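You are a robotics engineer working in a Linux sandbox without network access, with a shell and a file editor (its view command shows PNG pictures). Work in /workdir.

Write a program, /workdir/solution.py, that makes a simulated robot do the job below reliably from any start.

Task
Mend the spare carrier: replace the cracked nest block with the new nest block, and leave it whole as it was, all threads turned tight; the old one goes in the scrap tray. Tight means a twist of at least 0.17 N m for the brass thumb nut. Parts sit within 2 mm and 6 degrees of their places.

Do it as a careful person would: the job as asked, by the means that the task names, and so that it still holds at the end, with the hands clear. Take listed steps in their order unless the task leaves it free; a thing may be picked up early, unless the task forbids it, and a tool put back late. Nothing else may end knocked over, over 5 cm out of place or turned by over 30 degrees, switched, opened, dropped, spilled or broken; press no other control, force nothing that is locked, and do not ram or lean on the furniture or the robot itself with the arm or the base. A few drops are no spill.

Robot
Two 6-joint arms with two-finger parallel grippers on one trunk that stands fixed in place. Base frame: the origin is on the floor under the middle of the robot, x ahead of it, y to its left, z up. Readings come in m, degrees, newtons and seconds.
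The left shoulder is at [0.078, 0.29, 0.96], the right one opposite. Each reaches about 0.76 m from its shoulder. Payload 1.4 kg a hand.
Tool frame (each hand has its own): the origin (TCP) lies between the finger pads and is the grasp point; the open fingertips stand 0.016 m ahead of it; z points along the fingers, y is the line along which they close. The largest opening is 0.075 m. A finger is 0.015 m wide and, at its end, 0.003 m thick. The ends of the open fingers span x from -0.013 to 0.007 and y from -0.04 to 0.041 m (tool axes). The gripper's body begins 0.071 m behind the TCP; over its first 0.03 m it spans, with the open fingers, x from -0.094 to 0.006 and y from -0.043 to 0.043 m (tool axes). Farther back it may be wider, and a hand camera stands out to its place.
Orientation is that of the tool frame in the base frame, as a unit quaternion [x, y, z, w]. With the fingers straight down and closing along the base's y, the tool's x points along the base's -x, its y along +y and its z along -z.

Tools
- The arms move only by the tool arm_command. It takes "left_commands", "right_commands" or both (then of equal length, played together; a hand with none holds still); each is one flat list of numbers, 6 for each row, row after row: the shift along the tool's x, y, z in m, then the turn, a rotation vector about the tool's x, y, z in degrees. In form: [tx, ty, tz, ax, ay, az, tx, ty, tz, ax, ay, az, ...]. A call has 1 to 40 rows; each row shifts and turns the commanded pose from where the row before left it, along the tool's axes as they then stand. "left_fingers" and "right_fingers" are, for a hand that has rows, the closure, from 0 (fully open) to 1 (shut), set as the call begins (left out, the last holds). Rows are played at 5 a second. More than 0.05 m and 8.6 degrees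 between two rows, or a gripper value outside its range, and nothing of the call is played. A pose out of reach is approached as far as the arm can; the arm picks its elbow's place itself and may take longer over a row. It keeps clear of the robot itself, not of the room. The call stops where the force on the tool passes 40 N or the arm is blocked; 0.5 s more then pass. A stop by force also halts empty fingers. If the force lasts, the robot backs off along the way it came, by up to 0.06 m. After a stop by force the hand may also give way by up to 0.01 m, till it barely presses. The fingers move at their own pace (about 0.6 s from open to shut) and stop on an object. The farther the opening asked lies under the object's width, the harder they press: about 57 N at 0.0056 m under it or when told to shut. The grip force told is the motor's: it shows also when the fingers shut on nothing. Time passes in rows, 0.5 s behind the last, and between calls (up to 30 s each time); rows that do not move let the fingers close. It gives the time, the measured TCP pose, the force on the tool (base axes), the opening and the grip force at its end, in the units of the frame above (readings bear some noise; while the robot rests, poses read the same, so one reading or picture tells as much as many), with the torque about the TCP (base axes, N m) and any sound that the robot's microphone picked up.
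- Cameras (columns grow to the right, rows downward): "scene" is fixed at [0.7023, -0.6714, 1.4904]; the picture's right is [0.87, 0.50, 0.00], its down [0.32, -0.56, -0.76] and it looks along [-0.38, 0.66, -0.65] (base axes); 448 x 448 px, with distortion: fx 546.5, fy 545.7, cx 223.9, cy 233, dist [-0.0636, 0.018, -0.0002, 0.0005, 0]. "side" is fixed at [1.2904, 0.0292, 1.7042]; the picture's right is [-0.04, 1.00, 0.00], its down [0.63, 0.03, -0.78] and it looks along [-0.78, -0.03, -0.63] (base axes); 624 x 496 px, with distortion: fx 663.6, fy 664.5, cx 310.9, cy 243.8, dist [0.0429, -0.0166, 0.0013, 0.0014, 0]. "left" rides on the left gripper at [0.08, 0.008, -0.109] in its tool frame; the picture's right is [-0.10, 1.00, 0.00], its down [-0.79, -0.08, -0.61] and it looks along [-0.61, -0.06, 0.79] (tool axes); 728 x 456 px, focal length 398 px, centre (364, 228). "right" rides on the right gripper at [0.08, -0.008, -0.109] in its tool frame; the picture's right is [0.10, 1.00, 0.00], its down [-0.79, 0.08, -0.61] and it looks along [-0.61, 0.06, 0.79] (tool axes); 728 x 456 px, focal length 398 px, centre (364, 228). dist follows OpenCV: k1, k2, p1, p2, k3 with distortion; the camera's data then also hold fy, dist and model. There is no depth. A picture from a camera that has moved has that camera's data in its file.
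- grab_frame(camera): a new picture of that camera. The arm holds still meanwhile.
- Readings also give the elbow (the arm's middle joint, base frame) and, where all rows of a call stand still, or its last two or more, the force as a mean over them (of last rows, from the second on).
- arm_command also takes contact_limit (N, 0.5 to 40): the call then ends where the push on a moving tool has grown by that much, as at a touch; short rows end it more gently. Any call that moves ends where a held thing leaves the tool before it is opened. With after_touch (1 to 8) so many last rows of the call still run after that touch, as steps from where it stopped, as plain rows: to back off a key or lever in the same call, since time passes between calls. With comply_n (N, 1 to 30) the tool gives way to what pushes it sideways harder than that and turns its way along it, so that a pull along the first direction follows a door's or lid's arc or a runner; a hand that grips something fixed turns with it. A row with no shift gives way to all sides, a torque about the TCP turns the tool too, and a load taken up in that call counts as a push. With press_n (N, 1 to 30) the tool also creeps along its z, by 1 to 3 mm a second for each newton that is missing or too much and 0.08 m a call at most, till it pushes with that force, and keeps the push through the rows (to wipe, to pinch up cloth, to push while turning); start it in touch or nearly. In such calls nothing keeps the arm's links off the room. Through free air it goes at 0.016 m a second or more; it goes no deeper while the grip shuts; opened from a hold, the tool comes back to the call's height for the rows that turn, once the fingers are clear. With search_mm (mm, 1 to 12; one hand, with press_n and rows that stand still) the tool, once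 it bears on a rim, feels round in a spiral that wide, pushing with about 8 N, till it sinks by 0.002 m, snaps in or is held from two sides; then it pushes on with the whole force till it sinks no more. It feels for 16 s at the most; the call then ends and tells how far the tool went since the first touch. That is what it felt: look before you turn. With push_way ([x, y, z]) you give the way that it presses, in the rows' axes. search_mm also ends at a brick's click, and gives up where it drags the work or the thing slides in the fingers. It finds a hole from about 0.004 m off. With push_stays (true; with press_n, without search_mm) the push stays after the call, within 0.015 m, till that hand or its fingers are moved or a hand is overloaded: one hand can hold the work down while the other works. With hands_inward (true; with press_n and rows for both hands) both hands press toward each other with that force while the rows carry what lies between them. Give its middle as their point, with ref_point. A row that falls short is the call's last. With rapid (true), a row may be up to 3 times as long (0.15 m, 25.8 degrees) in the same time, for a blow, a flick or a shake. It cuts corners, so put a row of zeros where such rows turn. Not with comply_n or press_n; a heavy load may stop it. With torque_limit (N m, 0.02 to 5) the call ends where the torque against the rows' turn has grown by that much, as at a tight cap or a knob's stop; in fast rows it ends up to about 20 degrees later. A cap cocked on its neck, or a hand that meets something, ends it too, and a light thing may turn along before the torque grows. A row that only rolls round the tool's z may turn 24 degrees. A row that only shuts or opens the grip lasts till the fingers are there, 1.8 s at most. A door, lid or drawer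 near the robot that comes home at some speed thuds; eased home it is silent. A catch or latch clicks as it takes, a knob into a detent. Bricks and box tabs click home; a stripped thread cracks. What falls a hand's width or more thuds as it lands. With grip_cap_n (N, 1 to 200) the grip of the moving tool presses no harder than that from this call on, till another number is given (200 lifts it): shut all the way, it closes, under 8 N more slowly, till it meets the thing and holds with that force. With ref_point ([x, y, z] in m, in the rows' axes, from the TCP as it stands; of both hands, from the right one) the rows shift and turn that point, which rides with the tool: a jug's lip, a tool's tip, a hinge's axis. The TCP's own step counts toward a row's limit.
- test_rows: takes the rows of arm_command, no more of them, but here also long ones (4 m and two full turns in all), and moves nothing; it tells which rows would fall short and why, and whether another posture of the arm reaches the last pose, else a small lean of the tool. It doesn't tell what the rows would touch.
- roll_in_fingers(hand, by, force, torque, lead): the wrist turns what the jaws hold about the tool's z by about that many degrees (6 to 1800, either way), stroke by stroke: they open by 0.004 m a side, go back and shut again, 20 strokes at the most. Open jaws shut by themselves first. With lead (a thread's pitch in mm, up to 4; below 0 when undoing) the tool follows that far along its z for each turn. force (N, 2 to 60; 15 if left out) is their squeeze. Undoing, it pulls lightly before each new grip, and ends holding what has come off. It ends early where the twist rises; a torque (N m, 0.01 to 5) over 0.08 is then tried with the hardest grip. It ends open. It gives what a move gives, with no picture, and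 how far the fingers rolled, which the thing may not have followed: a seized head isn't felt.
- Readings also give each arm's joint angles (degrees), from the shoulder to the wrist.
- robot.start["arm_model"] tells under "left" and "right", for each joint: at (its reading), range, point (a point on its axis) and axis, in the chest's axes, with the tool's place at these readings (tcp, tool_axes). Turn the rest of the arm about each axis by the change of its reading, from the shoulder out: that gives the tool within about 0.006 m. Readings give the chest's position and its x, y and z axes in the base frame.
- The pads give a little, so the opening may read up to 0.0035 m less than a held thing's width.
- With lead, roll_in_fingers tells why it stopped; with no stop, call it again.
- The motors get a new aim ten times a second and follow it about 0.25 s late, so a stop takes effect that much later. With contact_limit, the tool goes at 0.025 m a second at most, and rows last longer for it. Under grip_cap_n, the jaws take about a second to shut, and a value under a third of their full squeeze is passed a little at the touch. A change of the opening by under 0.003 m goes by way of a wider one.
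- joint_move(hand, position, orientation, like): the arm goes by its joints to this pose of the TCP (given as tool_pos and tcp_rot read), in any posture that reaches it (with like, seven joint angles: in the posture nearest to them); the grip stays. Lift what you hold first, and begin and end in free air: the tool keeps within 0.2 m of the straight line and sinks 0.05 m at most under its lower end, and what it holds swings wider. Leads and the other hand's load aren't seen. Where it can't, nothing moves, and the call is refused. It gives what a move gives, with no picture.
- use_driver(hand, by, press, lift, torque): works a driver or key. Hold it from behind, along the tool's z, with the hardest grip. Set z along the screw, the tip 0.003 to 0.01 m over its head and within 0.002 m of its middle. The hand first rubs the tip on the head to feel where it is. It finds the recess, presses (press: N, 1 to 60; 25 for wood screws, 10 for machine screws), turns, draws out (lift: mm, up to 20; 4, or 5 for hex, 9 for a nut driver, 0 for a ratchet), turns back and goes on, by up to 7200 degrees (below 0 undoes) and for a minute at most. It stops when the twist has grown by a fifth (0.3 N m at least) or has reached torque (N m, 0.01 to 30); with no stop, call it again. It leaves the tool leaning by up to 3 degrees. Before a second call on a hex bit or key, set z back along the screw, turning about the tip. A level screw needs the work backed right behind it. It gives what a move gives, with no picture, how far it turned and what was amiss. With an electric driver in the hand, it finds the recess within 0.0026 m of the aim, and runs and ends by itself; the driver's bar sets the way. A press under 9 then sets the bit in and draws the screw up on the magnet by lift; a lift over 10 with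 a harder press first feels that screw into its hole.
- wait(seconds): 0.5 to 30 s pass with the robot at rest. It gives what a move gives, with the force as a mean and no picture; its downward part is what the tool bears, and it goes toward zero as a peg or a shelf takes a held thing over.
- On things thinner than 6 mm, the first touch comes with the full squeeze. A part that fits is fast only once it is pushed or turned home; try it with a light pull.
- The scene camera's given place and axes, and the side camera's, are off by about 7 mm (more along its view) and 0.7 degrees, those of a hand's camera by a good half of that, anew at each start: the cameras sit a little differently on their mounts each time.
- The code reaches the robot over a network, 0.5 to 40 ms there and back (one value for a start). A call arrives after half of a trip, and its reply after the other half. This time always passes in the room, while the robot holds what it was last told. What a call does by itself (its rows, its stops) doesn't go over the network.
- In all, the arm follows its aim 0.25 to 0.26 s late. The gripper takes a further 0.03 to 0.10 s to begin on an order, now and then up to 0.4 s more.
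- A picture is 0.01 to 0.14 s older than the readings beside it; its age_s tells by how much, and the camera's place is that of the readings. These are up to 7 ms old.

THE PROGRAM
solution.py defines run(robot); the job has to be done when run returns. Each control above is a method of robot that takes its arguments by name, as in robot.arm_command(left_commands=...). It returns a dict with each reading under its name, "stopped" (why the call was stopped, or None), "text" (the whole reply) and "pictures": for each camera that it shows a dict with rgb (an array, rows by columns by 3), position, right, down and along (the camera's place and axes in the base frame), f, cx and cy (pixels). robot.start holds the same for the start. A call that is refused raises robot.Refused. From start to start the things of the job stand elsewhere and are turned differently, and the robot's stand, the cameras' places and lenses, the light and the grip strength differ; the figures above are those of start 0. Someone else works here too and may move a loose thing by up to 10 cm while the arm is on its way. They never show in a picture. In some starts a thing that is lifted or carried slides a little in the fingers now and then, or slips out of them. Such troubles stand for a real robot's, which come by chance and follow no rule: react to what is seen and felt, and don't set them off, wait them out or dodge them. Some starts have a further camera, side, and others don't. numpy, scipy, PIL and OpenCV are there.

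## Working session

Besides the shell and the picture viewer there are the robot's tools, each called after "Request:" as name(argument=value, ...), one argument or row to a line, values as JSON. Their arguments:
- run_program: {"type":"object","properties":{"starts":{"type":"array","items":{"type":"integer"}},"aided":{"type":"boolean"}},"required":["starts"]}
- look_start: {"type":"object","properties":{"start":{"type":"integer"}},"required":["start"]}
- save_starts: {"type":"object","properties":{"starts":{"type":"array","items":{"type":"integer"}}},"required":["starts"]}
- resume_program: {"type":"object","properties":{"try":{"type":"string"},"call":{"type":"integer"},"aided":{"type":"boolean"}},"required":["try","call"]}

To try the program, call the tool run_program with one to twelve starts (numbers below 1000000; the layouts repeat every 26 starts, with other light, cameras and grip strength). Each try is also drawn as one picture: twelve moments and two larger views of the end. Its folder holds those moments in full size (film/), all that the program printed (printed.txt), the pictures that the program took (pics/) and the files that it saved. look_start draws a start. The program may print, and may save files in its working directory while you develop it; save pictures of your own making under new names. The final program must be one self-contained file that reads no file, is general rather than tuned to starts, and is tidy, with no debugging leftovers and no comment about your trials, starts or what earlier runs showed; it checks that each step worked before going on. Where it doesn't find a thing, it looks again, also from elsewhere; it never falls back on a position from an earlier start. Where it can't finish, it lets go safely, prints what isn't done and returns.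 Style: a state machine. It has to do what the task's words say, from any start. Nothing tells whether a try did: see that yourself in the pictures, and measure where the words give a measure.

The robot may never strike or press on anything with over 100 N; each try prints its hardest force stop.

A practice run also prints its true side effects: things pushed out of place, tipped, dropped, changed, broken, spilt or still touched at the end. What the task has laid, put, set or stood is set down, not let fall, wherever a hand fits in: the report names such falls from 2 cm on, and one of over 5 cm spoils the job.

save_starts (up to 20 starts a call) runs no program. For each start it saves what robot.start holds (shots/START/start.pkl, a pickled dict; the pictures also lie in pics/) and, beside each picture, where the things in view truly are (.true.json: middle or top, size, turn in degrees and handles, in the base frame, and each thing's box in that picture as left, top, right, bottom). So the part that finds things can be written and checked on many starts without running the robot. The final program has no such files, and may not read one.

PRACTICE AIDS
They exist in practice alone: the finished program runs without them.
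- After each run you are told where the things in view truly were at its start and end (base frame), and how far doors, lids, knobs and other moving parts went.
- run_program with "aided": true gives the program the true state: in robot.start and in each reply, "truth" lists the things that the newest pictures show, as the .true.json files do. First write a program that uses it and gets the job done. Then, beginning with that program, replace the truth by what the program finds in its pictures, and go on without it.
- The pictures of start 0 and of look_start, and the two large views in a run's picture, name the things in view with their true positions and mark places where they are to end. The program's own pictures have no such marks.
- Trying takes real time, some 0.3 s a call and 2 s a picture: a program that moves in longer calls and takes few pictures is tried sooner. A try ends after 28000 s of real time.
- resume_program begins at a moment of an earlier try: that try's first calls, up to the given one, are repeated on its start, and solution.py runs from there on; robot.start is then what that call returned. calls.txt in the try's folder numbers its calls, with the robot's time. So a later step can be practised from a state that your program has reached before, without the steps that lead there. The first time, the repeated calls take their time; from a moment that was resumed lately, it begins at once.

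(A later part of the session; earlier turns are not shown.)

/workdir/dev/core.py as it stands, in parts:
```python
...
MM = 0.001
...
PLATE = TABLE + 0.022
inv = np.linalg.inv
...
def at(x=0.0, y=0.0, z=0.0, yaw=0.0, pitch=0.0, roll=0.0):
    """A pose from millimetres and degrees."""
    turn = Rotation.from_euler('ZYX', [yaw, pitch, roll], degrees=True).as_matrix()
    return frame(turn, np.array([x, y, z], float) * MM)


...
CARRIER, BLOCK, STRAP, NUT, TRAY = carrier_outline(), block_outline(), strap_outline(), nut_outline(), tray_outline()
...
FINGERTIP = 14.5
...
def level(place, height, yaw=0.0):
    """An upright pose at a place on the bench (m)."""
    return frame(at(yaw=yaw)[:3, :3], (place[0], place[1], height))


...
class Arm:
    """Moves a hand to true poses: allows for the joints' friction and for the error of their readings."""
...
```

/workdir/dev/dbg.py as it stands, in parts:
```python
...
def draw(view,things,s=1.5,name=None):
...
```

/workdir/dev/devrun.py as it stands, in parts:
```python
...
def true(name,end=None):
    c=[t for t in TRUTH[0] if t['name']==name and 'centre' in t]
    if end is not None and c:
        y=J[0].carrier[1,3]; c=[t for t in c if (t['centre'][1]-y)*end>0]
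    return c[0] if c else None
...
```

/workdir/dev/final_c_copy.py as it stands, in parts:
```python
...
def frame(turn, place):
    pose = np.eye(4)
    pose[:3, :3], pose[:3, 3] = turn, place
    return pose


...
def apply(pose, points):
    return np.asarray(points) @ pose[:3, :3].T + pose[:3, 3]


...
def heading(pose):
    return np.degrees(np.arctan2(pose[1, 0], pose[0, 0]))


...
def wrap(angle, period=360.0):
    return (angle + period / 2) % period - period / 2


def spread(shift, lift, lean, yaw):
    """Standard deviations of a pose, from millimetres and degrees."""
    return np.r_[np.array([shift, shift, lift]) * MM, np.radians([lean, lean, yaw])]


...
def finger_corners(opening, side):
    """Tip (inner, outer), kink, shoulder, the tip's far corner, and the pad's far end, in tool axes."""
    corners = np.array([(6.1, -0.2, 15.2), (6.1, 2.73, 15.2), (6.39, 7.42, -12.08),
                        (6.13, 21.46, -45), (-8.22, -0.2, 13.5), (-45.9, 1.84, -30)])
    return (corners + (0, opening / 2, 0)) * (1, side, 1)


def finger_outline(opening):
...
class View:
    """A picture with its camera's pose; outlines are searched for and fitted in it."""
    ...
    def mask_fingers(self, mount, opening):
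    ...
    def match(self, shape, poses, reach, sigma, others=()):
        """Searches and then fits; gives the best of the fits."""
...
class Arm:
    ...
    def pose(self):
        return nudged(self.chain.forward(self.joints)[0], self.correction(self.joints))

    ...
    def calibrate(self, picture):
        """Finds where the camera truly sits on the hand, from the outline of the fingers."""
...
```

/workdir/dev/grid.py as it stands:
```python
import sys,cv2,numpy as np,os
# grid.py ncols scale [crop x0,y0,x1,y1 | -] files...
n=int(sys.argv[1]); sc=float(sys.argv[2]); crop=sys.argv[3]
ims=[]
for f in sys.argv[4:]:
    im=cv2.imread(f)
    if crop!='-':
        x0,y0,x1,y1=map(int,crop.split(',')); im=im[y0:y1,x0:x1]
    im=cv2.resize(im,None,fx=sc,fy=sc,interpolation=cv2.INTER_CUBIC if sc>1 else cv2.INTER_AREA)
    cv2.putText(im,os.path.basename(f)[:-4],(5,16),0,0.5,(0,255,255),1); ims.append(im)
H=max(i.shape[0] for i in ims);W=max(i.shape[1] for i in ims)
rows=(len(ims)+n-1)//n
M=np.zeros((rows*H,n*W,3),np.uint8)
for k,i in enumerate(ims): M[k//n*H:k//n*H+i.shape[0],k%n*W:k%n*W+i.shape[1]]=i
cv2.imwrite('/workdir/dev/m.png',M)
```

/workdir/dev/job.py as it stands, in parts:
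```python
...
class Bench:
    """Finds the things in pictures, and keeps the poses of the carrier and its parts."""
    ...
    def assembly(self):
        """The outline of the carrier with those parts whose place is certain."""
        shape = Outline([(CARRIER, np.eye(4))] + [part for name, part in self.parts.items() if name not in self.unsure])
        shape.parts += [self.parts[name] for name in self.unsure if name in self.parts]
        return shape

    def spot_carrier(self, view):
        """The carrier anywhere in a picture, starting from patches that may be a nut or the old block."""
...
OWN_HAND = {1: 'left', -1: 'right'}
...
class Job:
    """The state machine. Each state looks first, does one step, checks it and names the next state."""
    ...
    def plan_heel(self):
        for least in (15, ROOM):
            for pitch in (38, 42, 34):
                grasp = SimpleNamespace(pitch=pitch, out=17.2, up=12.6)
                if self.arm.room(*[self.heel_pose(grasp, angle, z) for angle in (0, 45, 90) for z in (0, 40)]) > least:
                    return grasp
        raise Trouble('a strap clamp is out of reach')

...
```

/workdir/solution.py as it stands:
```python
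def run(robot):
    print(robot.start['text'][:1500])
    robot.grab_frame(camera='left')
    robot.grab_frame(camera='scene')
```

```bash
cd /workdir; cp dev/final_c_copy.py solution.py; sed -n 1,14p dev/core.py; sed -n 156,266p dev/core.py; cat dev/devrun.py
```

```text
from collections import Counter
from types import SimpleNamespace

import cv2
import numpy as np
from scipy.spatial.transform import Rotation

MM = 0.001
TABLE = 0.800
PLATE = TABLE + 0.022
inv = np.linalg.inv


class Trouble(Exception):

STUD = 52.0
STRAP_FOOT, STRAP_TOP = 10.0, 22.0
PINS = ((-12, 30), (12, -30))


def carrier_outline():
    """Origin: the middle of the plate's top; y runs along the straps; the label is at -x."""
    shape = Outline()
    shape.rect(-79.7, 79.7, -79.7, 79.7, -1.2, -1, 4, facing=1)
    shape.rect(-79.7, 79.7, -79.7, 79.7, -15.2, -1, 4, facing=-1)
    shape.box(-79, 79, -79, 79, -15, -1.2)
    shape.rect(-70.6, -57.4, -32.15, 32.15, 0.1, 1)
    for end in (-1, 1):
        shape.box(-15, 15, 66 * end, 79 * end, 0, 10)
        for y in (66 * end, 79 * end):
            shape.line((-12, y, 10), (12, y, 10), 1.5)
        for side in (-1, 1):
            shape.circle(66 * side, 66 * end, 0.3, 6, 1, 20)
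            shape.box(12 * side, 15 * side, 66 * end, 79 * end, 0, 14)
            shape.line((15 * side, 66 * end, 0), (15 * side, 79 * end, 0), 1.5, (-side, 0, 0))
            for x, facing in ((12, side), (15, -side)):
                shape.line((x * side, 66 * end, 14), (x * side, 79 * end, 14), 1.5, facing=(facing, 0, 0))
            for y in (66 * end, 79 * end):
                shape.line((15 * side, y, 0), (15 * side, y, 14), 1.5)
    return shape


def block_outline():
    """Origin: the middle of the block's foot; y runs along it."""
    shape = Outline()
    shape.rect(-20, 20, -37, 37, 0, 1)
    shape.box(-20, 20, -37, 37, 0, 10)
    shape.rect(-20, 20, -22, 22, 24)
    shape.box(-20, 20, -22, 22, 9, 24)
    shape.rect(-15.9, 15.9, -21.9, 21.9, 28)
    shape.rect(-13.5, 13.5, -19.5, 19.5, 28)
    shape.rect(-7, 7, -12, 12, 24.1, -1, 2)
    shape.posts(20, 37, 0, 10)
    shape.posts(20, 22, 10, 24)
    for end, (x, y) in zip((1, -1), PINS):
        shape.line((-20, 37 * end, 10), (20, 37 * end, 10))
        shape.circle(x, y, 10, 3.3, -1, 12)
        shape.box(13.5 * end, 15.9 * end, -21.9, 21.9, 23, 28)
        shape.box(-15.9, 15.9, 19.5 * end, 21.9 * end, 23, 28)
        for side in (-1, 1):
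            shape.line((20 * side, 22 * end, 10), (20 * side, 37 * end, 10))
    return shape


def strap_outline():
    """Origin: the middle of the strap's underside, on the stud; y runs along it."""
    shape = Outline()
    shape.rect(-10, 10, -26, 26, 12, 0, 1.5)
    shape.rect(-10, 10, -26, 26, 0.2, 0, 2.5)
    shape.posts(10, 26, 0, 12)
    shape.box(-10, 10, -26, 26, 0, 12)
    return shape


def nut_outline():
    """Origin: the middle of the nut's underside."""
    shape = Outline()
    shape.circle(0, 0, 13.3, 12, 0, 48)
    shape.circle(0, 0, 0.5, 12, 0, 48)
    shape.circle(0, 0, 14, 3.3, -1, 16)
    shape.disc(0, 0, 0, 13.3, 12)
    return shape


def tray_outline():
    """The scrap tray. Origin: the middle of its foot; y runs along it."""
    shape = Outline()
    for side in (-1, 1):
        for inset, z in ((0, 31.5), (3, 31.5), (0, 1.5)):
            shape.line(((62 - inset) * side, -66, z), ((62 - inset) * side, 66, z), step=4)
            shape.line((-53, (75 - inset) * side, z), (53, (75 - inset) * side, z), step=4)
        shape.box(59 * side, 62 * side, -72, 72, 0, 31.5)
        shape.box(-59, 59, 72 * side, 75 * side, 0, 31.5)
    shape.box(-61, 61, -74, 74, 0, 4)
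    return shape


CARRIER, BLOCK, STRAP, NUT, TRAY = carrier_outline(), block_outline(), strap_outline(), nut_outline(), tray_outline()
HUES = {'yellow': (36.5, 66), 'brown': (23.5, 36.5), 'orange': (10, 27)}
FINGERTIP = 14.5


def finger_corners(opening, side):
    """Tip (inner, outer), kink, shoulder, the tip's far corner, and the pad's far end, in tool axes."""
    corners = np.array([(6.1, -0.2, 15.2), (6.1, 2.73, 15.2), (6.39, 7.42, -12.08),
                        (6.13, 21.46, -45), (-8.22, -0.2, 13.5), (-45.9, 1.84, -30)])
    return (corners + (0, opening / 2, 0)) * (1, side, 1)


def finger_outline(opening):
    shape = Outline()
    for side in (-1, 1):
        corners = finger_corners(opening, side)
        for a, b, step in ((0, 1, 1), (1, 2, 2), (2, 3, 2.2), (0, 4, 3), (4, 5, 3)):
            shape.line(corners[a], corners[b], step)
    return shape


# ---------------------------------------------------------------- pictures

PLAN_CELL = 2.0
PLAN = np.arange(0.1, 0.85, PLAN_CELL * MM), np.arange(-0.65, 0.65, PLAN_CELL * MM)
BENCH_TINT = np.array([1.05, 1.035, 0.915])


import sys; sys.path.append('/workdir/dev')
import time, traceback, pickle, os
import job, core
from job import *
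from dbg import *
VERB=[True]; TRUTH=[[]]; OUT=[None]
def log(*a):
    if OUT[0] is None: OUT[0]=open('log.txt','w')
    print(*a,file=OUT[0],flush=True)
job.print=lambda *a: (log('!!',*a),print(*a))
class Log(Count):
    """logs calls"""
    def __getattr__(s,name):
        f=getattr(s.r,name)
        def g(**k):
            s.n+=1; r=f(**k); s.clock=r.get('clock',s.__dict__.get('clock',0)); s.last=r
            if r.get('stopped') or 'out of reach' in r.get('text',''): log('   STOP call',s.n,r['stopped'],'|',' '.join(l for l in r['text'].split('\n') if ': [' not in l)[:400])
            for l in r.get('text','').split('\n'):
                if any(w in l.lower() for w in ('sound','heard','thud','click','crack ','left the','slid')): log('   NOTE call',s.n,l[:200])
            if name=='grab_frame':
                t=r.get('truth') or []; TRUTH[0]=t.get('things',[]) if isinstance(t,dict) else t
            return r
        return g
def true(name,end=None):
    c=[t for t in TRUTH[0] if t['name']==name and 'centre' in t]
    if end is not None and c:
        y=J[0].carrier[1,3]; c=[t for t in c if (t['centre'][1]-y)*end>0]
    return c[0] if c else None
def true_rise(end):
    t=true('brass thumb nut',end); C=true('spare carrier')
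    if not t: return ''
    z=(t['centre'][2]-0.851)*1e3; f=(t['yaw']-(C['yaw'] if C else -90))/360
    return f'TRUE {f+round(z-f):.2f}'
def true_strap(end):
    t=true('strap clamp',end); C=true('spare carrier')
    return f"TRUE {wrap(end*(t['yaw']-(C['yaw'] if C else -90))-60,180)+60:.0f} z {(t['centre'][2]-0.828)*1e3:.0f} tilt {t.get('tilt')}" if t else ''
def true_thing(name):
    t=true(name); return f"TRUE {t['centre']} {t['yaw']} tilt {t.get('tilt')}" if t else ''
J=[None]
def patch(cls,name,after):
    f=getattr(cls,name)
    def g(self,*a,**k):
        r=f(self,*a,**k); after(self,r,*a,**k); return r
    g.__name__=name; setattr(cls,name,g)
def n(): return J[0].robot.n if J[0] else 0
def F(arm): return np.array(arm.reply[arm.hand+'_contact_force']).round(1)
def rel(arm):
    j=J[0]; C=j.bench.known.get(arm.hand,j.bench.carrier)
    if C is None: return None
    return (apply(inv(C)@arm.pose@at(-1,0,FINGERTIP),np.zeros(3))*1e3).round(1)
def a_see(b,view,arm,v0=None,held=()):
    log(f'   [{n()}] see {arm.hand} C',(b.carrier[:2,3]*1e3).round(1),round(heading(b.carrier),1),'tip',rel(arm),'op',round(arm.opening,1),true_thing('spare carrier'))
    if VERB[0]: draw(view,b.solids()+list(held),1.0,f'v{n():04d}.jpg')
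patch(Bench,'see',a_see); patch(Bench,'glance',a_see)
patch(Bench,'nut_rise',lambda b,r,v,e: log(f'   [{n()}] nut {e} seen {r if r is None else round(r,2)} count {J[0].nuts[e].rise:.2f}',true_rise(e)))
patch(Bench,'strap_state',lambda b,r,v,e: log(f'   [{n()}] strap {e}',np.round(r,1),true_strap(e)))
patch(Bench,'held_strap_height',lambda b,r,v,e,a,h: log(f'   [{n()}] heldstrap {e} seen {r:.1f} expected {h:.1f} top {10+J[0].nuts[e].rise:.1f}',true_strap(e)))
def a_block(b,r,view,colour,*a):
    log(f'   [{n()}] block_near {colour}',None if r is None else f'{(r[:3,3]*1e3).round(1)} rel {offset(r,b.carrier).round(1)}',true_thing('new nest block' if colour==NEW else 'cracked nest block'))
    if r is not None and VERB[0]: draw(view,[(BLOCK,r)],1.0,f'b{n():04d}.jpg')
patch(Bench,'block_near',a_block)
def a_tray(b,r,view,*a):
    log(f'   [{n()}] tray_near',None if r is None else f'{(r[:3,3]*1e3).round(1)} {heading(r):.1f}')
    if r is not None and VERB[0]: draw(view,[(TRAY,r)],1.0,f't{n():04d}.jpg')
patch(Bench,'tray_near',a_tray)
patch(Arm,'settle',lambda a,r,goal,*x,**k: log(f'   [{n()}] settle miss',mm(a.miss(goal)),'F',F(a)))
patch(Arm,'jaws',lambda a,r,o,*x,**k: log(f'   [{n()}] jaws {o} -> {a.opening:.1f} tip',rel(a),'F',F(a)) if o==0 or o<30 else None)
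def a_held(j,r,view):
    log(f'   [{n()}] held rel',offset(j.arm.pose@j.in_hand,j.carrier).round(1),'in hand',mm(untwist(j.in_hand)),true_thing('new nest block' if j.wanted==NEW else 'cracked nest block'))
    if VERB[0]: draw(view,[(BLOCK,view.pose@inv(j.arm.mount)@j.in_hand)],1.0,f'h{n():04d}.jpg')
patch(Job,'measure_in_hand',a_held)
patch(Job,'take_heel',lambda j,r,g,*a: log(f'   [{n()}] took heel',g.pitch,round(g.out,1),round(g.up,1)))
patch(Job,'lay_heel',lambda j,r,g,a,*x: log(f'   [{n()}] laid heel at',round(j.heel_height(g,a),1),rel(j.arm),F(j.arm)))
patch(Job,'plan_turns',lambda j,r,*a: log('   plan_turns',r))
patch(Job,'plan_pick',lambda j,r,*a: log('   plan_pick',r))
def a_roll(j,r,grasp,yaw,holding,**o):
    if o.get('rest'): log(f'   [{n()}] roll {yaw:.0f} hold {holding} Mz {j.arm.moment[2]:.3f} F',F(j.arm))
patch(Job,'roll',a_roll)
SENDS=[]
_send=Arm.send
def send(self,commands,**o):
    q0,l0,lag=self.joints.copy(),self.lead(),self.lag(self.joints); who=[f.name for f in traceback.extract_stack()[-5:-1]]
    try: _send(self,commands,**o)
    finally: SENDS.append(dict(n=n(),hand=self.hand,who=who,q0=q0,l0=l0,lag=lag,q1=self.joints.copy(),l1=self.lead(),rows=len(commands),F=F(self),M=self.moment,op=self.opening,tip=rel(self)))
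Arm.send=send
def go(robot,ck=None,until=None,setup=None,verbose=True,tries=None):
    VERB[0]=verbose
    if ck:
        j=pickle.load(open(ck,'rb')); j.robot=Log(robot,j.robot); j.bench.robot=j.robot
        for a in j.arms.values(): a.robot=j.robot; a.motors=getattr(a,'motors',a.joints)
    else:
        j=Job(Log(robot))
    J[0]=j
    if tries: j.TRIES=tries
    if setup: setup(j)
    try:
        while j.state!='finish':
            log(f'== {j.state} end {j.end} {j.wanted} call {j.robot.n} clock {j.robot.__dict__.get("clock",0):.0f} real {time.time()-j.robot.t0:.0f}')
            pickle.dump(j,open(f'ck{j.robot.n}.pkl','wb'))
            if until and until(j): break
            j.step()
        else: j.run()
    except Exception:
        traceback.print_exc(file=sys.stdout); log(traceback.format_exc())
    pickle.dump(SENDS,open('sends.pkl','wb'))
    log(f'== end call {j.robot.n} clock {j.robot.__dict__.get("clock",0):.0f} real {time.time()-j.robot.t0:.0f}')
    return j
```

```bash
cd /workdir; python3 dev/grid.py 2 3 230,110,470,260 runs/038_start232/pics/516_left.png runs/038_start232/pics/522_left.png runs/040_start232/pics/*left.png
```

```text
(no output)
```

View /workdir/dev/m.png

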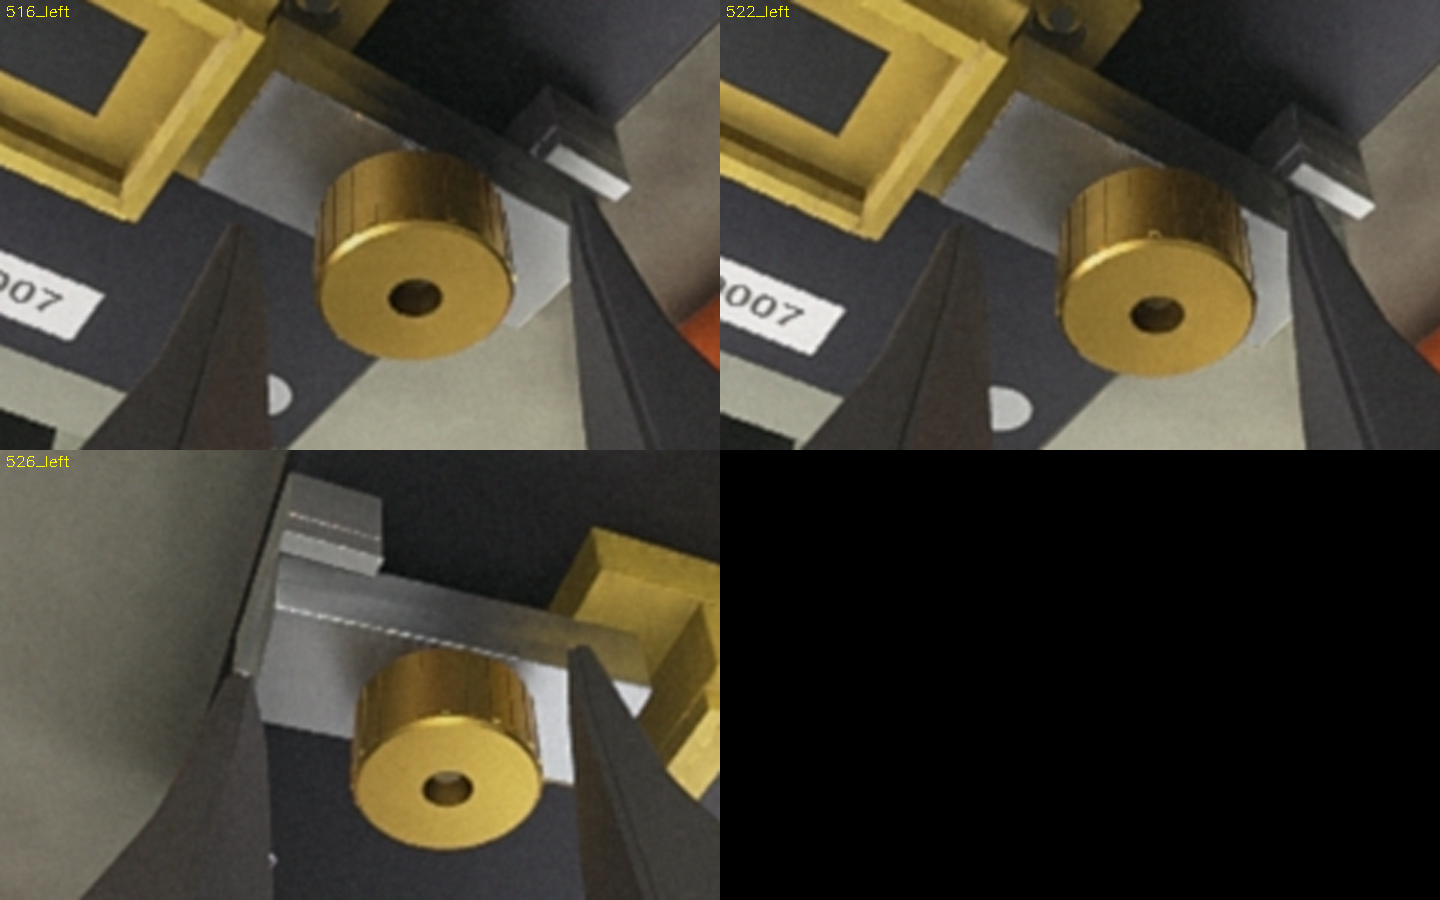

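```bash
cd /workdir; ls runs/03[0-7]*/log.txt | tr '\n' ' '; ls runs/038_start232/pics | head -12 | tr '\n' ' '; cat runs/038_start232/pics/522_left.json; cat dev/dbg.py | head -60
```

```text
runs/030_start104/log.txt runs/030_start105/log.txt runs/030_start116/log.txt runs/030_start118/log.txt runs/030_start119/log.txt runs/030_start120/log.txt runs/030_start121/log.txt runs/030_start122/log.txt runs/030_start123/log.txt runs/030_start124/log.txt runs/030_start125/log.txt runs/030_start127/log.txt runs/031_start104/log.txt runs/031_start105/log.txt runs/031_start116/log.txt runs/031_start118/log.txt runs/031_start119/log.txt runs/031_start120/log.txt runs/031_start121/log.txt runs/031_start122/log.txt runs/031_start123/log.txt runs/031_start124/log.txt runs/031_start125/log.txt runs/031_start127/log.txt runs/032_start104/log.txt runs/032_start105/log.txt runs/032_start116/log.txt runs/032_start118/log.txt runs/032_start119/log.txt runs/032_start120/log.txt runs/032_start121/log.txt runs/032_start122/log.txt runs/032_start123/log.txt runs/032_start124/log.txt runs/032_start125/log.txt runs/032_start127/log.txt runs/034_start210/log.txt runs/034_start214/log.txt runs/034_start236/log.txt runs/034_start240/log.txt runs/035_start114/log.txt runs/035_start115/log.txt runs/035_start116/log.txt runs/035_start117/log.txt runs/035_start118/log.txt runs/035_start119/log.txt runs/035_start120/log.txt runs/035_start121/log.txt runs/035_start122/log.txt runs/035_start123/log.txt runs/035_start124/log.txt runs/035_start125/log.txt runs/037_start240/log.txt 000_left.json 000_left.png 000_right.json 000_right.png 000_scene.json 000_scene.png 000_side.json 000_side.png 006_scene.json 006_scene.png 009_left.json 009_left.png {"position": [0.5383, 0.0623, 0.9645], "right": [0.556, -0.8283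, 0.0696], "down": [-0.5969, -0.3395, 0.727], "along": [-0.5785, -0.4457, -0.6831], "f": 398.4, "cx": 364.0, "cy": 228.0, "age_s": 0.074}import sys,pickle
sys.path.append('/workdir/dev')
import numpy as np, cv2
np.set_printoptions(suppress=True,linewidth=200,precision=2)
def draw(view,things,s=1.5,name=None):
    from core import apply,inv
    im=cv2.resize(view.rgb[...,::-1],None,fx=s,fy=s,interpolation=cv2.INTER_CUBIC)
    cols=[(0,255,0),(255,0,255),(0,0,255),(255,255,0),(255,128,0),(0,255,255),(255,255,255)]
    for i,(sh,P) in enumerate(things):
        ok=view.unhidden(sh,P,[t for j,t in enumerate(things) if j!=i]); px=view.project(apply(inv(view.pose)@P,sh.points)); ok&=view.free[view.cells(px)]>0
        for p in px[ok]: cv2.circle(im,tuple(np.round(((p+.5)*s-.5)*16).astype(int).tolist()),12,cols[i%7],-1,cv2.LINE_AA,4)
    if name: cv2.imwrite(name,im)
    return im
def mm(v): return (np.r_[v[:3]*1e3,np.degrees(v[3:])]).round(1)
import time,os
class Count:
    """counts the calls, logs them"""
    def __init__(s,robot,n=0): s.r=robot; s.n=n; s.start=robot.start; s.Refused=robot.Refused; s.t0=time.time()
    def __getattr__(s,name):
        f=getattr(s.r,name)
        def g(**k):
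            s.n+=1; return f(**k)
        return g
    def __reduce__(s): return (int,(s.n,))
def checkpoint(w,tag):
    v=getattr(w,'v',None); w.v=None
    pickle.dump(w,open(tag+'.pkl','wb')); w.v=v; print('CHECKPOINT',tag,'call',w.robot.n,'real',round(time.time()-w.robot.t0))
def restore(robot,path):
    w=pickle.load(open(path,'rb')); w.robot=Count(robot,w.robot)
    for a in w.arms.values(): a.robot=w.robot
    return w
```

```bash
cd /workdir; cat > dev/tips.py <<'EOF'
"""fingertip pose on the carrier, from a run's hand pictures"""
import sys,json,glob,os; sys.path.append('/workdir/dev')
from job import *
from dbg import *
def load(p):
    d=json.load(open(p[:-4]+'.json')); d['rgb']=cv2.imread(p)[...,::-1].copy(); return d
def nominal(hand):
    s=1 if hand=='left' else -1
    import pickle
    st=pickle.load(open(sorted(glob.glob('/workdir/shots/*/start.pkl'))[0],'rb'))
    read=frame(Rotation.from_quat(st[hand+'_tcp_rot']).as_matrix(),st[hand+'_tool_pos'])
    return inv(read)@View(st['pictures'][hand]).pose
def mount(run,hand):
    a=SimpleNamespace(nominal_mount=nominal(hand),opening=75.0,mount_share=0); a.mount=a.nominal_mount
    Arm.calibrate(a,load(f'{run}/pics/000_{hand}.png')); return a.mount,a.mount_share
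if __name__=='__main__':
    run=sys.argv[1]; hand=sys.argv[2]; M,sh=mount(run,hand); print('mount share',sh)
    b=Bench(SimpleNamespace(start={'pictures':{}})); b.parts['block']=BLOCK,np.eye(4); b.unsure={('nut',-1),('nut',1)}
    for f in sys.argv[3:]:
        p=f if '/' in f else f'{run}/pics/{f}_{hand}.png'
        v=View(load(p)); v.mask_fingers(M,39); C=b.spot_carrier(v)
        if C is None: print(f,'none'); continue
        C,share,count=v.match(b.assembly(),[C],5,spread(5,4,2,2))
        T=inv(C)@v.pose@inv(M)
        out=[]
        for side in (-1,1):
            c=apply(T,finger_corners(39,side)[[0,1,4]]*MM)/MM; out.append(c.round(1).tolist())
        print(f,round(share,2),'mid',(apply(T@at(-1,0,FINGERTIP),np.zeros(3))/MM).round(1),'yaw',round(wrap(heading(T)-180)),out)
        draw(v,[(CARRIER,C),(BLOCK,C),(finger_outline(39),v.pose@inv(M))],1.5,f'/workdir/dev/tip_{os.path.basename(f)[:3]}.jpg')
EOF
python3 dev/tips.py runs/038_start232 left 480 485 496 503 509 516 522 runs/040_start232/pics/526_left.png
```

```text
mount share 0.9385964912280702
480 0.77 mid [ -1.1 -52.5  34.2] yaw -140 [[[-8.3, -33.3, 32.2], [-10.2, -31.1, 32.2], [-18.8, -42.2, 36.5]], [[16.5, -62.8, 32.1], [18.4, -65.1, 32.1], [6.0, -71.7, 36.4]]]
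485 0.78 mid [  0.1 -52.9  32.7] yaw -140 [[[-7.0, -33.7, 30.6], [-8.9, -31.4, 30.6], [-17.6, -42.5, 34.7]], [[17.7, -63.3, 30.9], [19.6, -65.6, 30.9], [7.1, -72.1, 35.0]]]
496 0.79 mid [ -0.1 -52.7  31.5] yaw -140 [[[-7.3, -33.5, 29.3], [-9.2, -31.3, 29.3], [-17.9, -42.4, 33.5]], [[17.6, -63.0, 29.7], [19.5, -65.2, 29.7], [7.1, -71.9, 33.9]]]
503 0.8 mid [ -0.4 -50.5  30.7] yaw -140 [[[-7.7, -31.4, 28.8], [-9.6, -29.1, 28.9], [-18.2, -40.3, 33.0]], [[17.3, -60.8, 28.7], [19.2, -63.0, 28.7], [6.8, -69.7, 32.8]]]
509 0.75 mid [  1.  -51.7  32.5] yaw -139 [[[-6.4, -32.6, 30.5], [-8.3, -30.3, 30.5], [-16.9, -41.5, 34.7]], [[18.8, -61.8, 30.6], [20.7, -64.1, 30.6], [8.3, -70.8, 34.7]]]
516 0.73 mid [ -0.1 -52.6  31. ] yaw -140 [[[-7.4, -33.5, 28.8], [-9.3, -31.2, 28.8], [-17.9, -42.4, 33.0]], [[17.6, -62.9, 29.2], [19.5, -65.1, 29.2], [7.1, -71.8, 33.4]]]
522 none
runs/040_start232/pics/526_left.png 0.74 mid [ -6.5 -59.4  32.3] yaw 25 [[[-4.8, -79.8, 30.6], [-3.6, -82.5, 30.6], [7.8, -74.0, 34.6]], [[-20.8, -44.7, 30.3], [-22.1, -42.0, 30.2], [-8.3, -38.9, 34.3]]]
```

```bash
cd /workdir; grep -n "==\|see\|nut\|jaws\|settle\|plan" runs/034_start210/log.txt | awk '/tighten/{f=1} f' | head -70 | cut -c1-170
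```

```text
235:== tighten end 1 yellow call 337 clock 451 real 739
236:   plan_turns ('left', 10, -115.0, 80.0)
237:   [340] see left C [519.9 114.4] 1.3 tip [-3.1 45.5 53.5] op 39.0 TRUE [0.513, 0.112, 0.828] -88.0 tilt 0
238:   [342] see left C [519.8 114. ] 1.3 tip [-1.4 54.7 50.1] op 39.0 TRUE [0.513, 0.112, 0.828] -88.0 tilt 0
239:   [344] see left C [519.6 114.4] 1.5 tip [ 2.2 51.8 58.5] op 39.0 TRUE [0.513, 0.112, 0.828] -88.0 tilt 0
240:   [344] nut 1 seen 5.28 count 5.30 TRUE 5.27
241:   [345] settle miss [ 1.   0.8  1.4  0.2 -0.1 -0.1] F [-1.3  0.1  1.6]
242:   [347] settle miss [ 1.5  0.2  1.2 -0.1 -0.5  0.1] F [-5.3  1.3 -0.7]
243:   [348] jaws 0 -> 22.7 tip [-0.8 51.7 32.6] F [-7.3  2.2 -1. ]
244:   [351] see left C [519.1 114.2] 1.5 tip [-0.  51.8 33.4] op 38.8 TRUE [0.513, 0.112, 0.828] -88.0 tilt 0
245:   [351] nut 1 seen 5.04 count 4.76 TRUE 4.72
246:   [356] settle miss [ 1.3 -0.2  0.7 -0.1 -0.  -0.4] F [ 4.4 -0.9  1. ]
247:   [357] jaws 0 -> 23.2 tip [-0.2 51.9 30.4] F [ 5.3 -2.3  0.9]
248:   [360] see left C [519.1 114.2] 1.5 tip [-1.1 51.2 30.2] op 39.1 TRUE [0.513, 0.112, 0.828] -88.0 tilt 0
249:   [360] nut 1 seen 4.68 count 4.22 TRUE 4.18
250:   [361] settle miss [ 0.4 -0.9 -0.7 -0.3 -0.3  1.1] F [-10.8   2.3  -1.9]
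251:   [362] jaws 0 -> 22.7 tip [ 0.7 53.2 33.8] F [-9.5  2.2 -0.1]
252:   [365] see left C [519.2 114.2] 1.5 tip [-1.3 52.7 35.4] op 38.8 TRUE [0.513, 0.112, 0.828] -88.0 tilt 0
253:   [365] nut 1 seen 4.06 count 3.67 TRUE 3.64
254:   [366] settle miss [ 0.9 -0.7  0.1 -0.2 -0.2  0.9] F [-9.7  2.5 -0.5]
255:   [367] jaws 0 -> 23.0 tip [ 0.2 52.7 32.4] F [-7.7  1.1  0. ]
256:   [370] see left C [519.1 114.2] 1.6 tip [-1.8 51.9 32.5] op 39.0 TRUE [0.513, 0.112, 0.828] -88.0 tilt 0
257:   [370] nut 1 seen 3.54 count 3.13 TRUE 3.10
258:   [371] settle miss [ 0.1  0.5 -0.4 -0.1  0.2  1. ] F [-7.3  0.9  0.1]
259:   [372] jaws 0 -> 22.7 tip [ 0.5 52.8 31. ] F [-6.7  1.1 -0.1]
260:   [376] see left C [519.2 114.5] 1.6 tip [ 0.3 53.5 30.6] op 38.8 TRUE [0.513, 0.112, 0.828] -88.0 tilt 0
261:   [376] nut 1 seen 2.99 count 2.59 TRUE 1.56
262:   [377] settle miss [ 1.1 -0.1  0.7 -0.2 -0.2  0.9] F [-8.8  2.3 -1.5]
263:   [378] jaws 0 -> 23.0 tip [ 0.  52.7 30.7] F [-9.3  1.9 -0.1]
264:   [381] see left C [518.9 114.2] 1.6 tip [-0.8 51.5 31.8] op 39.0 TRUE [0.513, 0.112, 0.828] -88.0 tilt 0
265:   [381] nut 1 seen 2.45 count 2.05 TRUE 2.02
266:   [384] settle miss [ 0.9  0.1  0.5  0.  -0.2  0.1] F [-9.4  2.6 -2.2]
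267:   [385] jaws 0 -> 22.6 tip [ 0.9 51.9 32.4] F [0.1 0.6 0.5]
268:   [388] see left C [519.1 114.1] 1.6 tip [-0.3 50.8 32.4] op 38.6 TRUE [0.513, 0.112, 0.828] -88.0 tilt 0
269:   [388] nut 1 seen 1.91 count 1.51 TRUE 1.48
270:   [389] settle miss [-1.5 -0.1 -0.7 -0.3  0.4  0.3] F [-7.1  1.7 -0.9]
271:   [390] jaws 0 -> 23.0 tip [ 0.4 52.7 30.9] F [-11.7   2.4  -0.6]
272:   [393] see left C [518.9 114.1] 1.6 tip [-0.5 51.3 32.7] op 39.0 TRUE [0.513, 0.112, 0.828] -88.0 tilt 0
273:   [393] nut 1 seen 1.34 count 0.97 TRUE 0.94
274:   [394] settle miss [-2.   0.1 -1.4 -0.2  0.6  1.2] F [-6.9  2.   0. ]
275:   [396] jaws 0 -> 22.6 tip [ 0.9 52.1 31.8] F [ 3.  -1.5  2.2]
276:   [400] see left C [519.  114.3] 1.7 tip [-0.  53.7 31.7] op 38.5 TRUE [0.513, 0.112, 0.828] -88.0 tilt 0
277:   [400] nut 1 seen 0.73 count 0.43 TRUE 0.40
278:   [402] settle miss [-0.4  1.3 -1.4  0.2  0.2  0.1] F [ 2.3 -1.1  2.4]
279:   [403] jaws 0 -> 22.9 tip [ 0.5 50.6 31.7] F [ 1.  -0.5  2.6]
280:   [406] see left C [518.9 114.4] 1.7 tip [-1.1 50.2 31.7] op 38.9 TRUE [0.513, 0.112, 0.828] -88.0 tilt 0
281:   [406] nut 1 seen 0.1 count 0.30 TRUE 0.27
282:   [407] settle miss [ 1.4 -0.7  0.4  0.  -0.4 -0.3] F [ 5.9 -1.3  0.9]
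291:   [419] settle miss [ 0.7 -0.7 -0.1 -0.2 -0.2 -0. ] F [ 6.7 -0.6  1.7]
292:   [420] jaws 0 -> 22.6 tip [-0.7 52.1 30.4] F [ 3.8 -0.7  1. ]
301:   [430] settle miss [ 0.1 -0.3 -0.9 -0.1  0.1  0.9] F [ 2.3 -0.8  1. ]
302:   [432] jaws 0 -> 22.6 tip [-0.5 52.2 31.3] F [ 4.2 -2.   2.7]
307:   [439] see left C [518.8 114.3] 1.7 tip [ 0.7 51.6 31.4] op 38.6 TRUE [0.513, 0.112, 0.828] -88.0 tilt 0
308:   [439] nut 1 seen -0.27 count -0.08 TRUE -0.07
309:== swing_in end -1 yellow call 440 clock 598 real 936
310:   [445] see right C [511.  101.4] 0.2 tip [-21.8 -47.3  47.9] op 33.0 TRUE [0.513, 0.112, 0.828] -88.0 tilt 0
312:   [448] settle miss [0.6 0.8 1.5 0.1 0.  0.1] F [-1.8 -0.8 -3.9]
313:   [449] see right C [510.1 101.7] 0.4 tip [-29.6 -55.4  20. ] op 33.0 TRUE [0.513, 0.112, 0.828] -88.0 tilt 0
314:   [450] settle miss [-0.9 -0.6 -0.  -0.2 -0.2 -0.1] F [-4.6 -3.8  1.3]
315:   [451] see right C [509.6 101.8] 0.4 tip [-22.9 -51.8  16.2] op 33.0 TRUE [0.513, 0.112, 0.828] -88.0 tilt 0
316:   [454] jaws 0 -> 19.0 tip [-20.6 -51.3  10. ] F [-7.9 -7.4  1.7]
317:   [455] see right C [509.5 101.9] 0.5 tip [-21.  -51.4  10.4] op 19.0 TRUE [0.513, 0.112, 0.828] -88.0 tilt 0
319:   [457] see right C [509.5 101.7] 0.6 tip [-22.3 -52.4  26.1] op 19.0 TRUE [0.513, 0.112, 0.828] -88.0 tilt 0
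320:   [457] heldstrap -1 seen 15.1 expected 15.3 top 15.3 TRUE 91 z 15 tilt 0
321:   [459] see right C [509.2 101.6] 0.6 tip [-20.6 -61.1  26.2] op 19.0 TRUE [0.513, 0.112, 0.828] -88.0 tilt 0
322:   [461] see right C [507.9 101.6] 0.8 tip [ -0.2 -73.2  25.9] op 19.0 TRUE [0.512, 0.112, 0.828] -88.0 tilt 0
323:   [461] settle miss [ 0.2  0.1 -0.8  0.8  0.1 -0. ] F [-12.1  -3.1  -3.2]
324:   [464] settle miss [-0.7 -1.   0.2 -1.6 -0.5 -0.6] F [-4.5 -2.1 -0.3]
326:   [468] see right C [508.1 102. ] 0.7 tip [ -0.9 -75.6  54.4] op 33.0 TRUE [0.512, 0.112, 0.828] -88.0 tilt 0
328:== tighten end -1 yellow call 468 clock 629 real 980
```

```bash
cd /workdir; cp dev/core.py dev/core_v6.py; cp dev/job.py dev/job_v6.py; ls shots | tr '\n' ' '; cat > /tmp/reach.py <<'EOF'
import sys,pickle,glob,json; sys.path.append('/workdir/dev')
from job import *
for s in sorted(glob.glob('/workdir/shots/*/start.pkl'))[:26:3]:
    st=pickle.load(open(s,'rb'))
    tr=json.load(open(glob.glob(s[:-9]+'pics/*scene*.true.json')[0])); tr=tr.get('things',tr) if isinstance(tr,dict) else tr
    C=[t for t in tr if t['name']=='spare carrier'][0]
    j=Job(SimpleNamespace(start=st,Refused=Exception))
    out=[]
    for end in (1,-1):
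        j.end=end; j.arm=j.arms[OWN_HAND[end]]; ok=[]
        for yaw in range(-60,61,5):
            j.bench.carrier=level(np.array(C['centre'][:2]),PLATE,yaw)
            try: j.plan_heel(); ok.append(yaw)
            except Trouble: pass
        out.append((min(ok),max(ok)))
    print(s.split('/')[-2],C['centre'],C['yaw'],out)
EOF
python3 /tmp/reach.py
```

```text
0 1 10 11 12 13 14 15 16 17 18 19 2 20 21 22 23 24 25 26 27 28 29 3 30 31 32 33 34 35 36 37 38 39 4 5 6 7 8 9 0 [0.468, 0.01, 0.828] -90.0 [(-20, 55), (-50, 20)]
11 [0.468, -0.04, 0.828] -90.0 [(-20, 45), (-60, 20)]
14 [0.418, 0.11, 0.828] -90.0 [(-20, 60), (-35, 25)]
17 [0.418, 0.06, 0.828] -90.0 [(-30, 55), (-45, 30)]
2 [0.518, 0.11, 0.828] -90.0 [(-10, 60), (-15, 0)]
22 [0.468, 0.11, 0.828] -90.0 [(-20, 60), (-25, 10)]
25 [0.368, 0.06, 0.828] -90.0 [(-30, 50), (-40, 40)]
28 [0.518, 0.11, 0.828] -90.0 [(-10, 60), (-15, 0)]
30 [0.418, 0.01, 0.828] -90.0 [(-30, 50), (-50, 30)]
```

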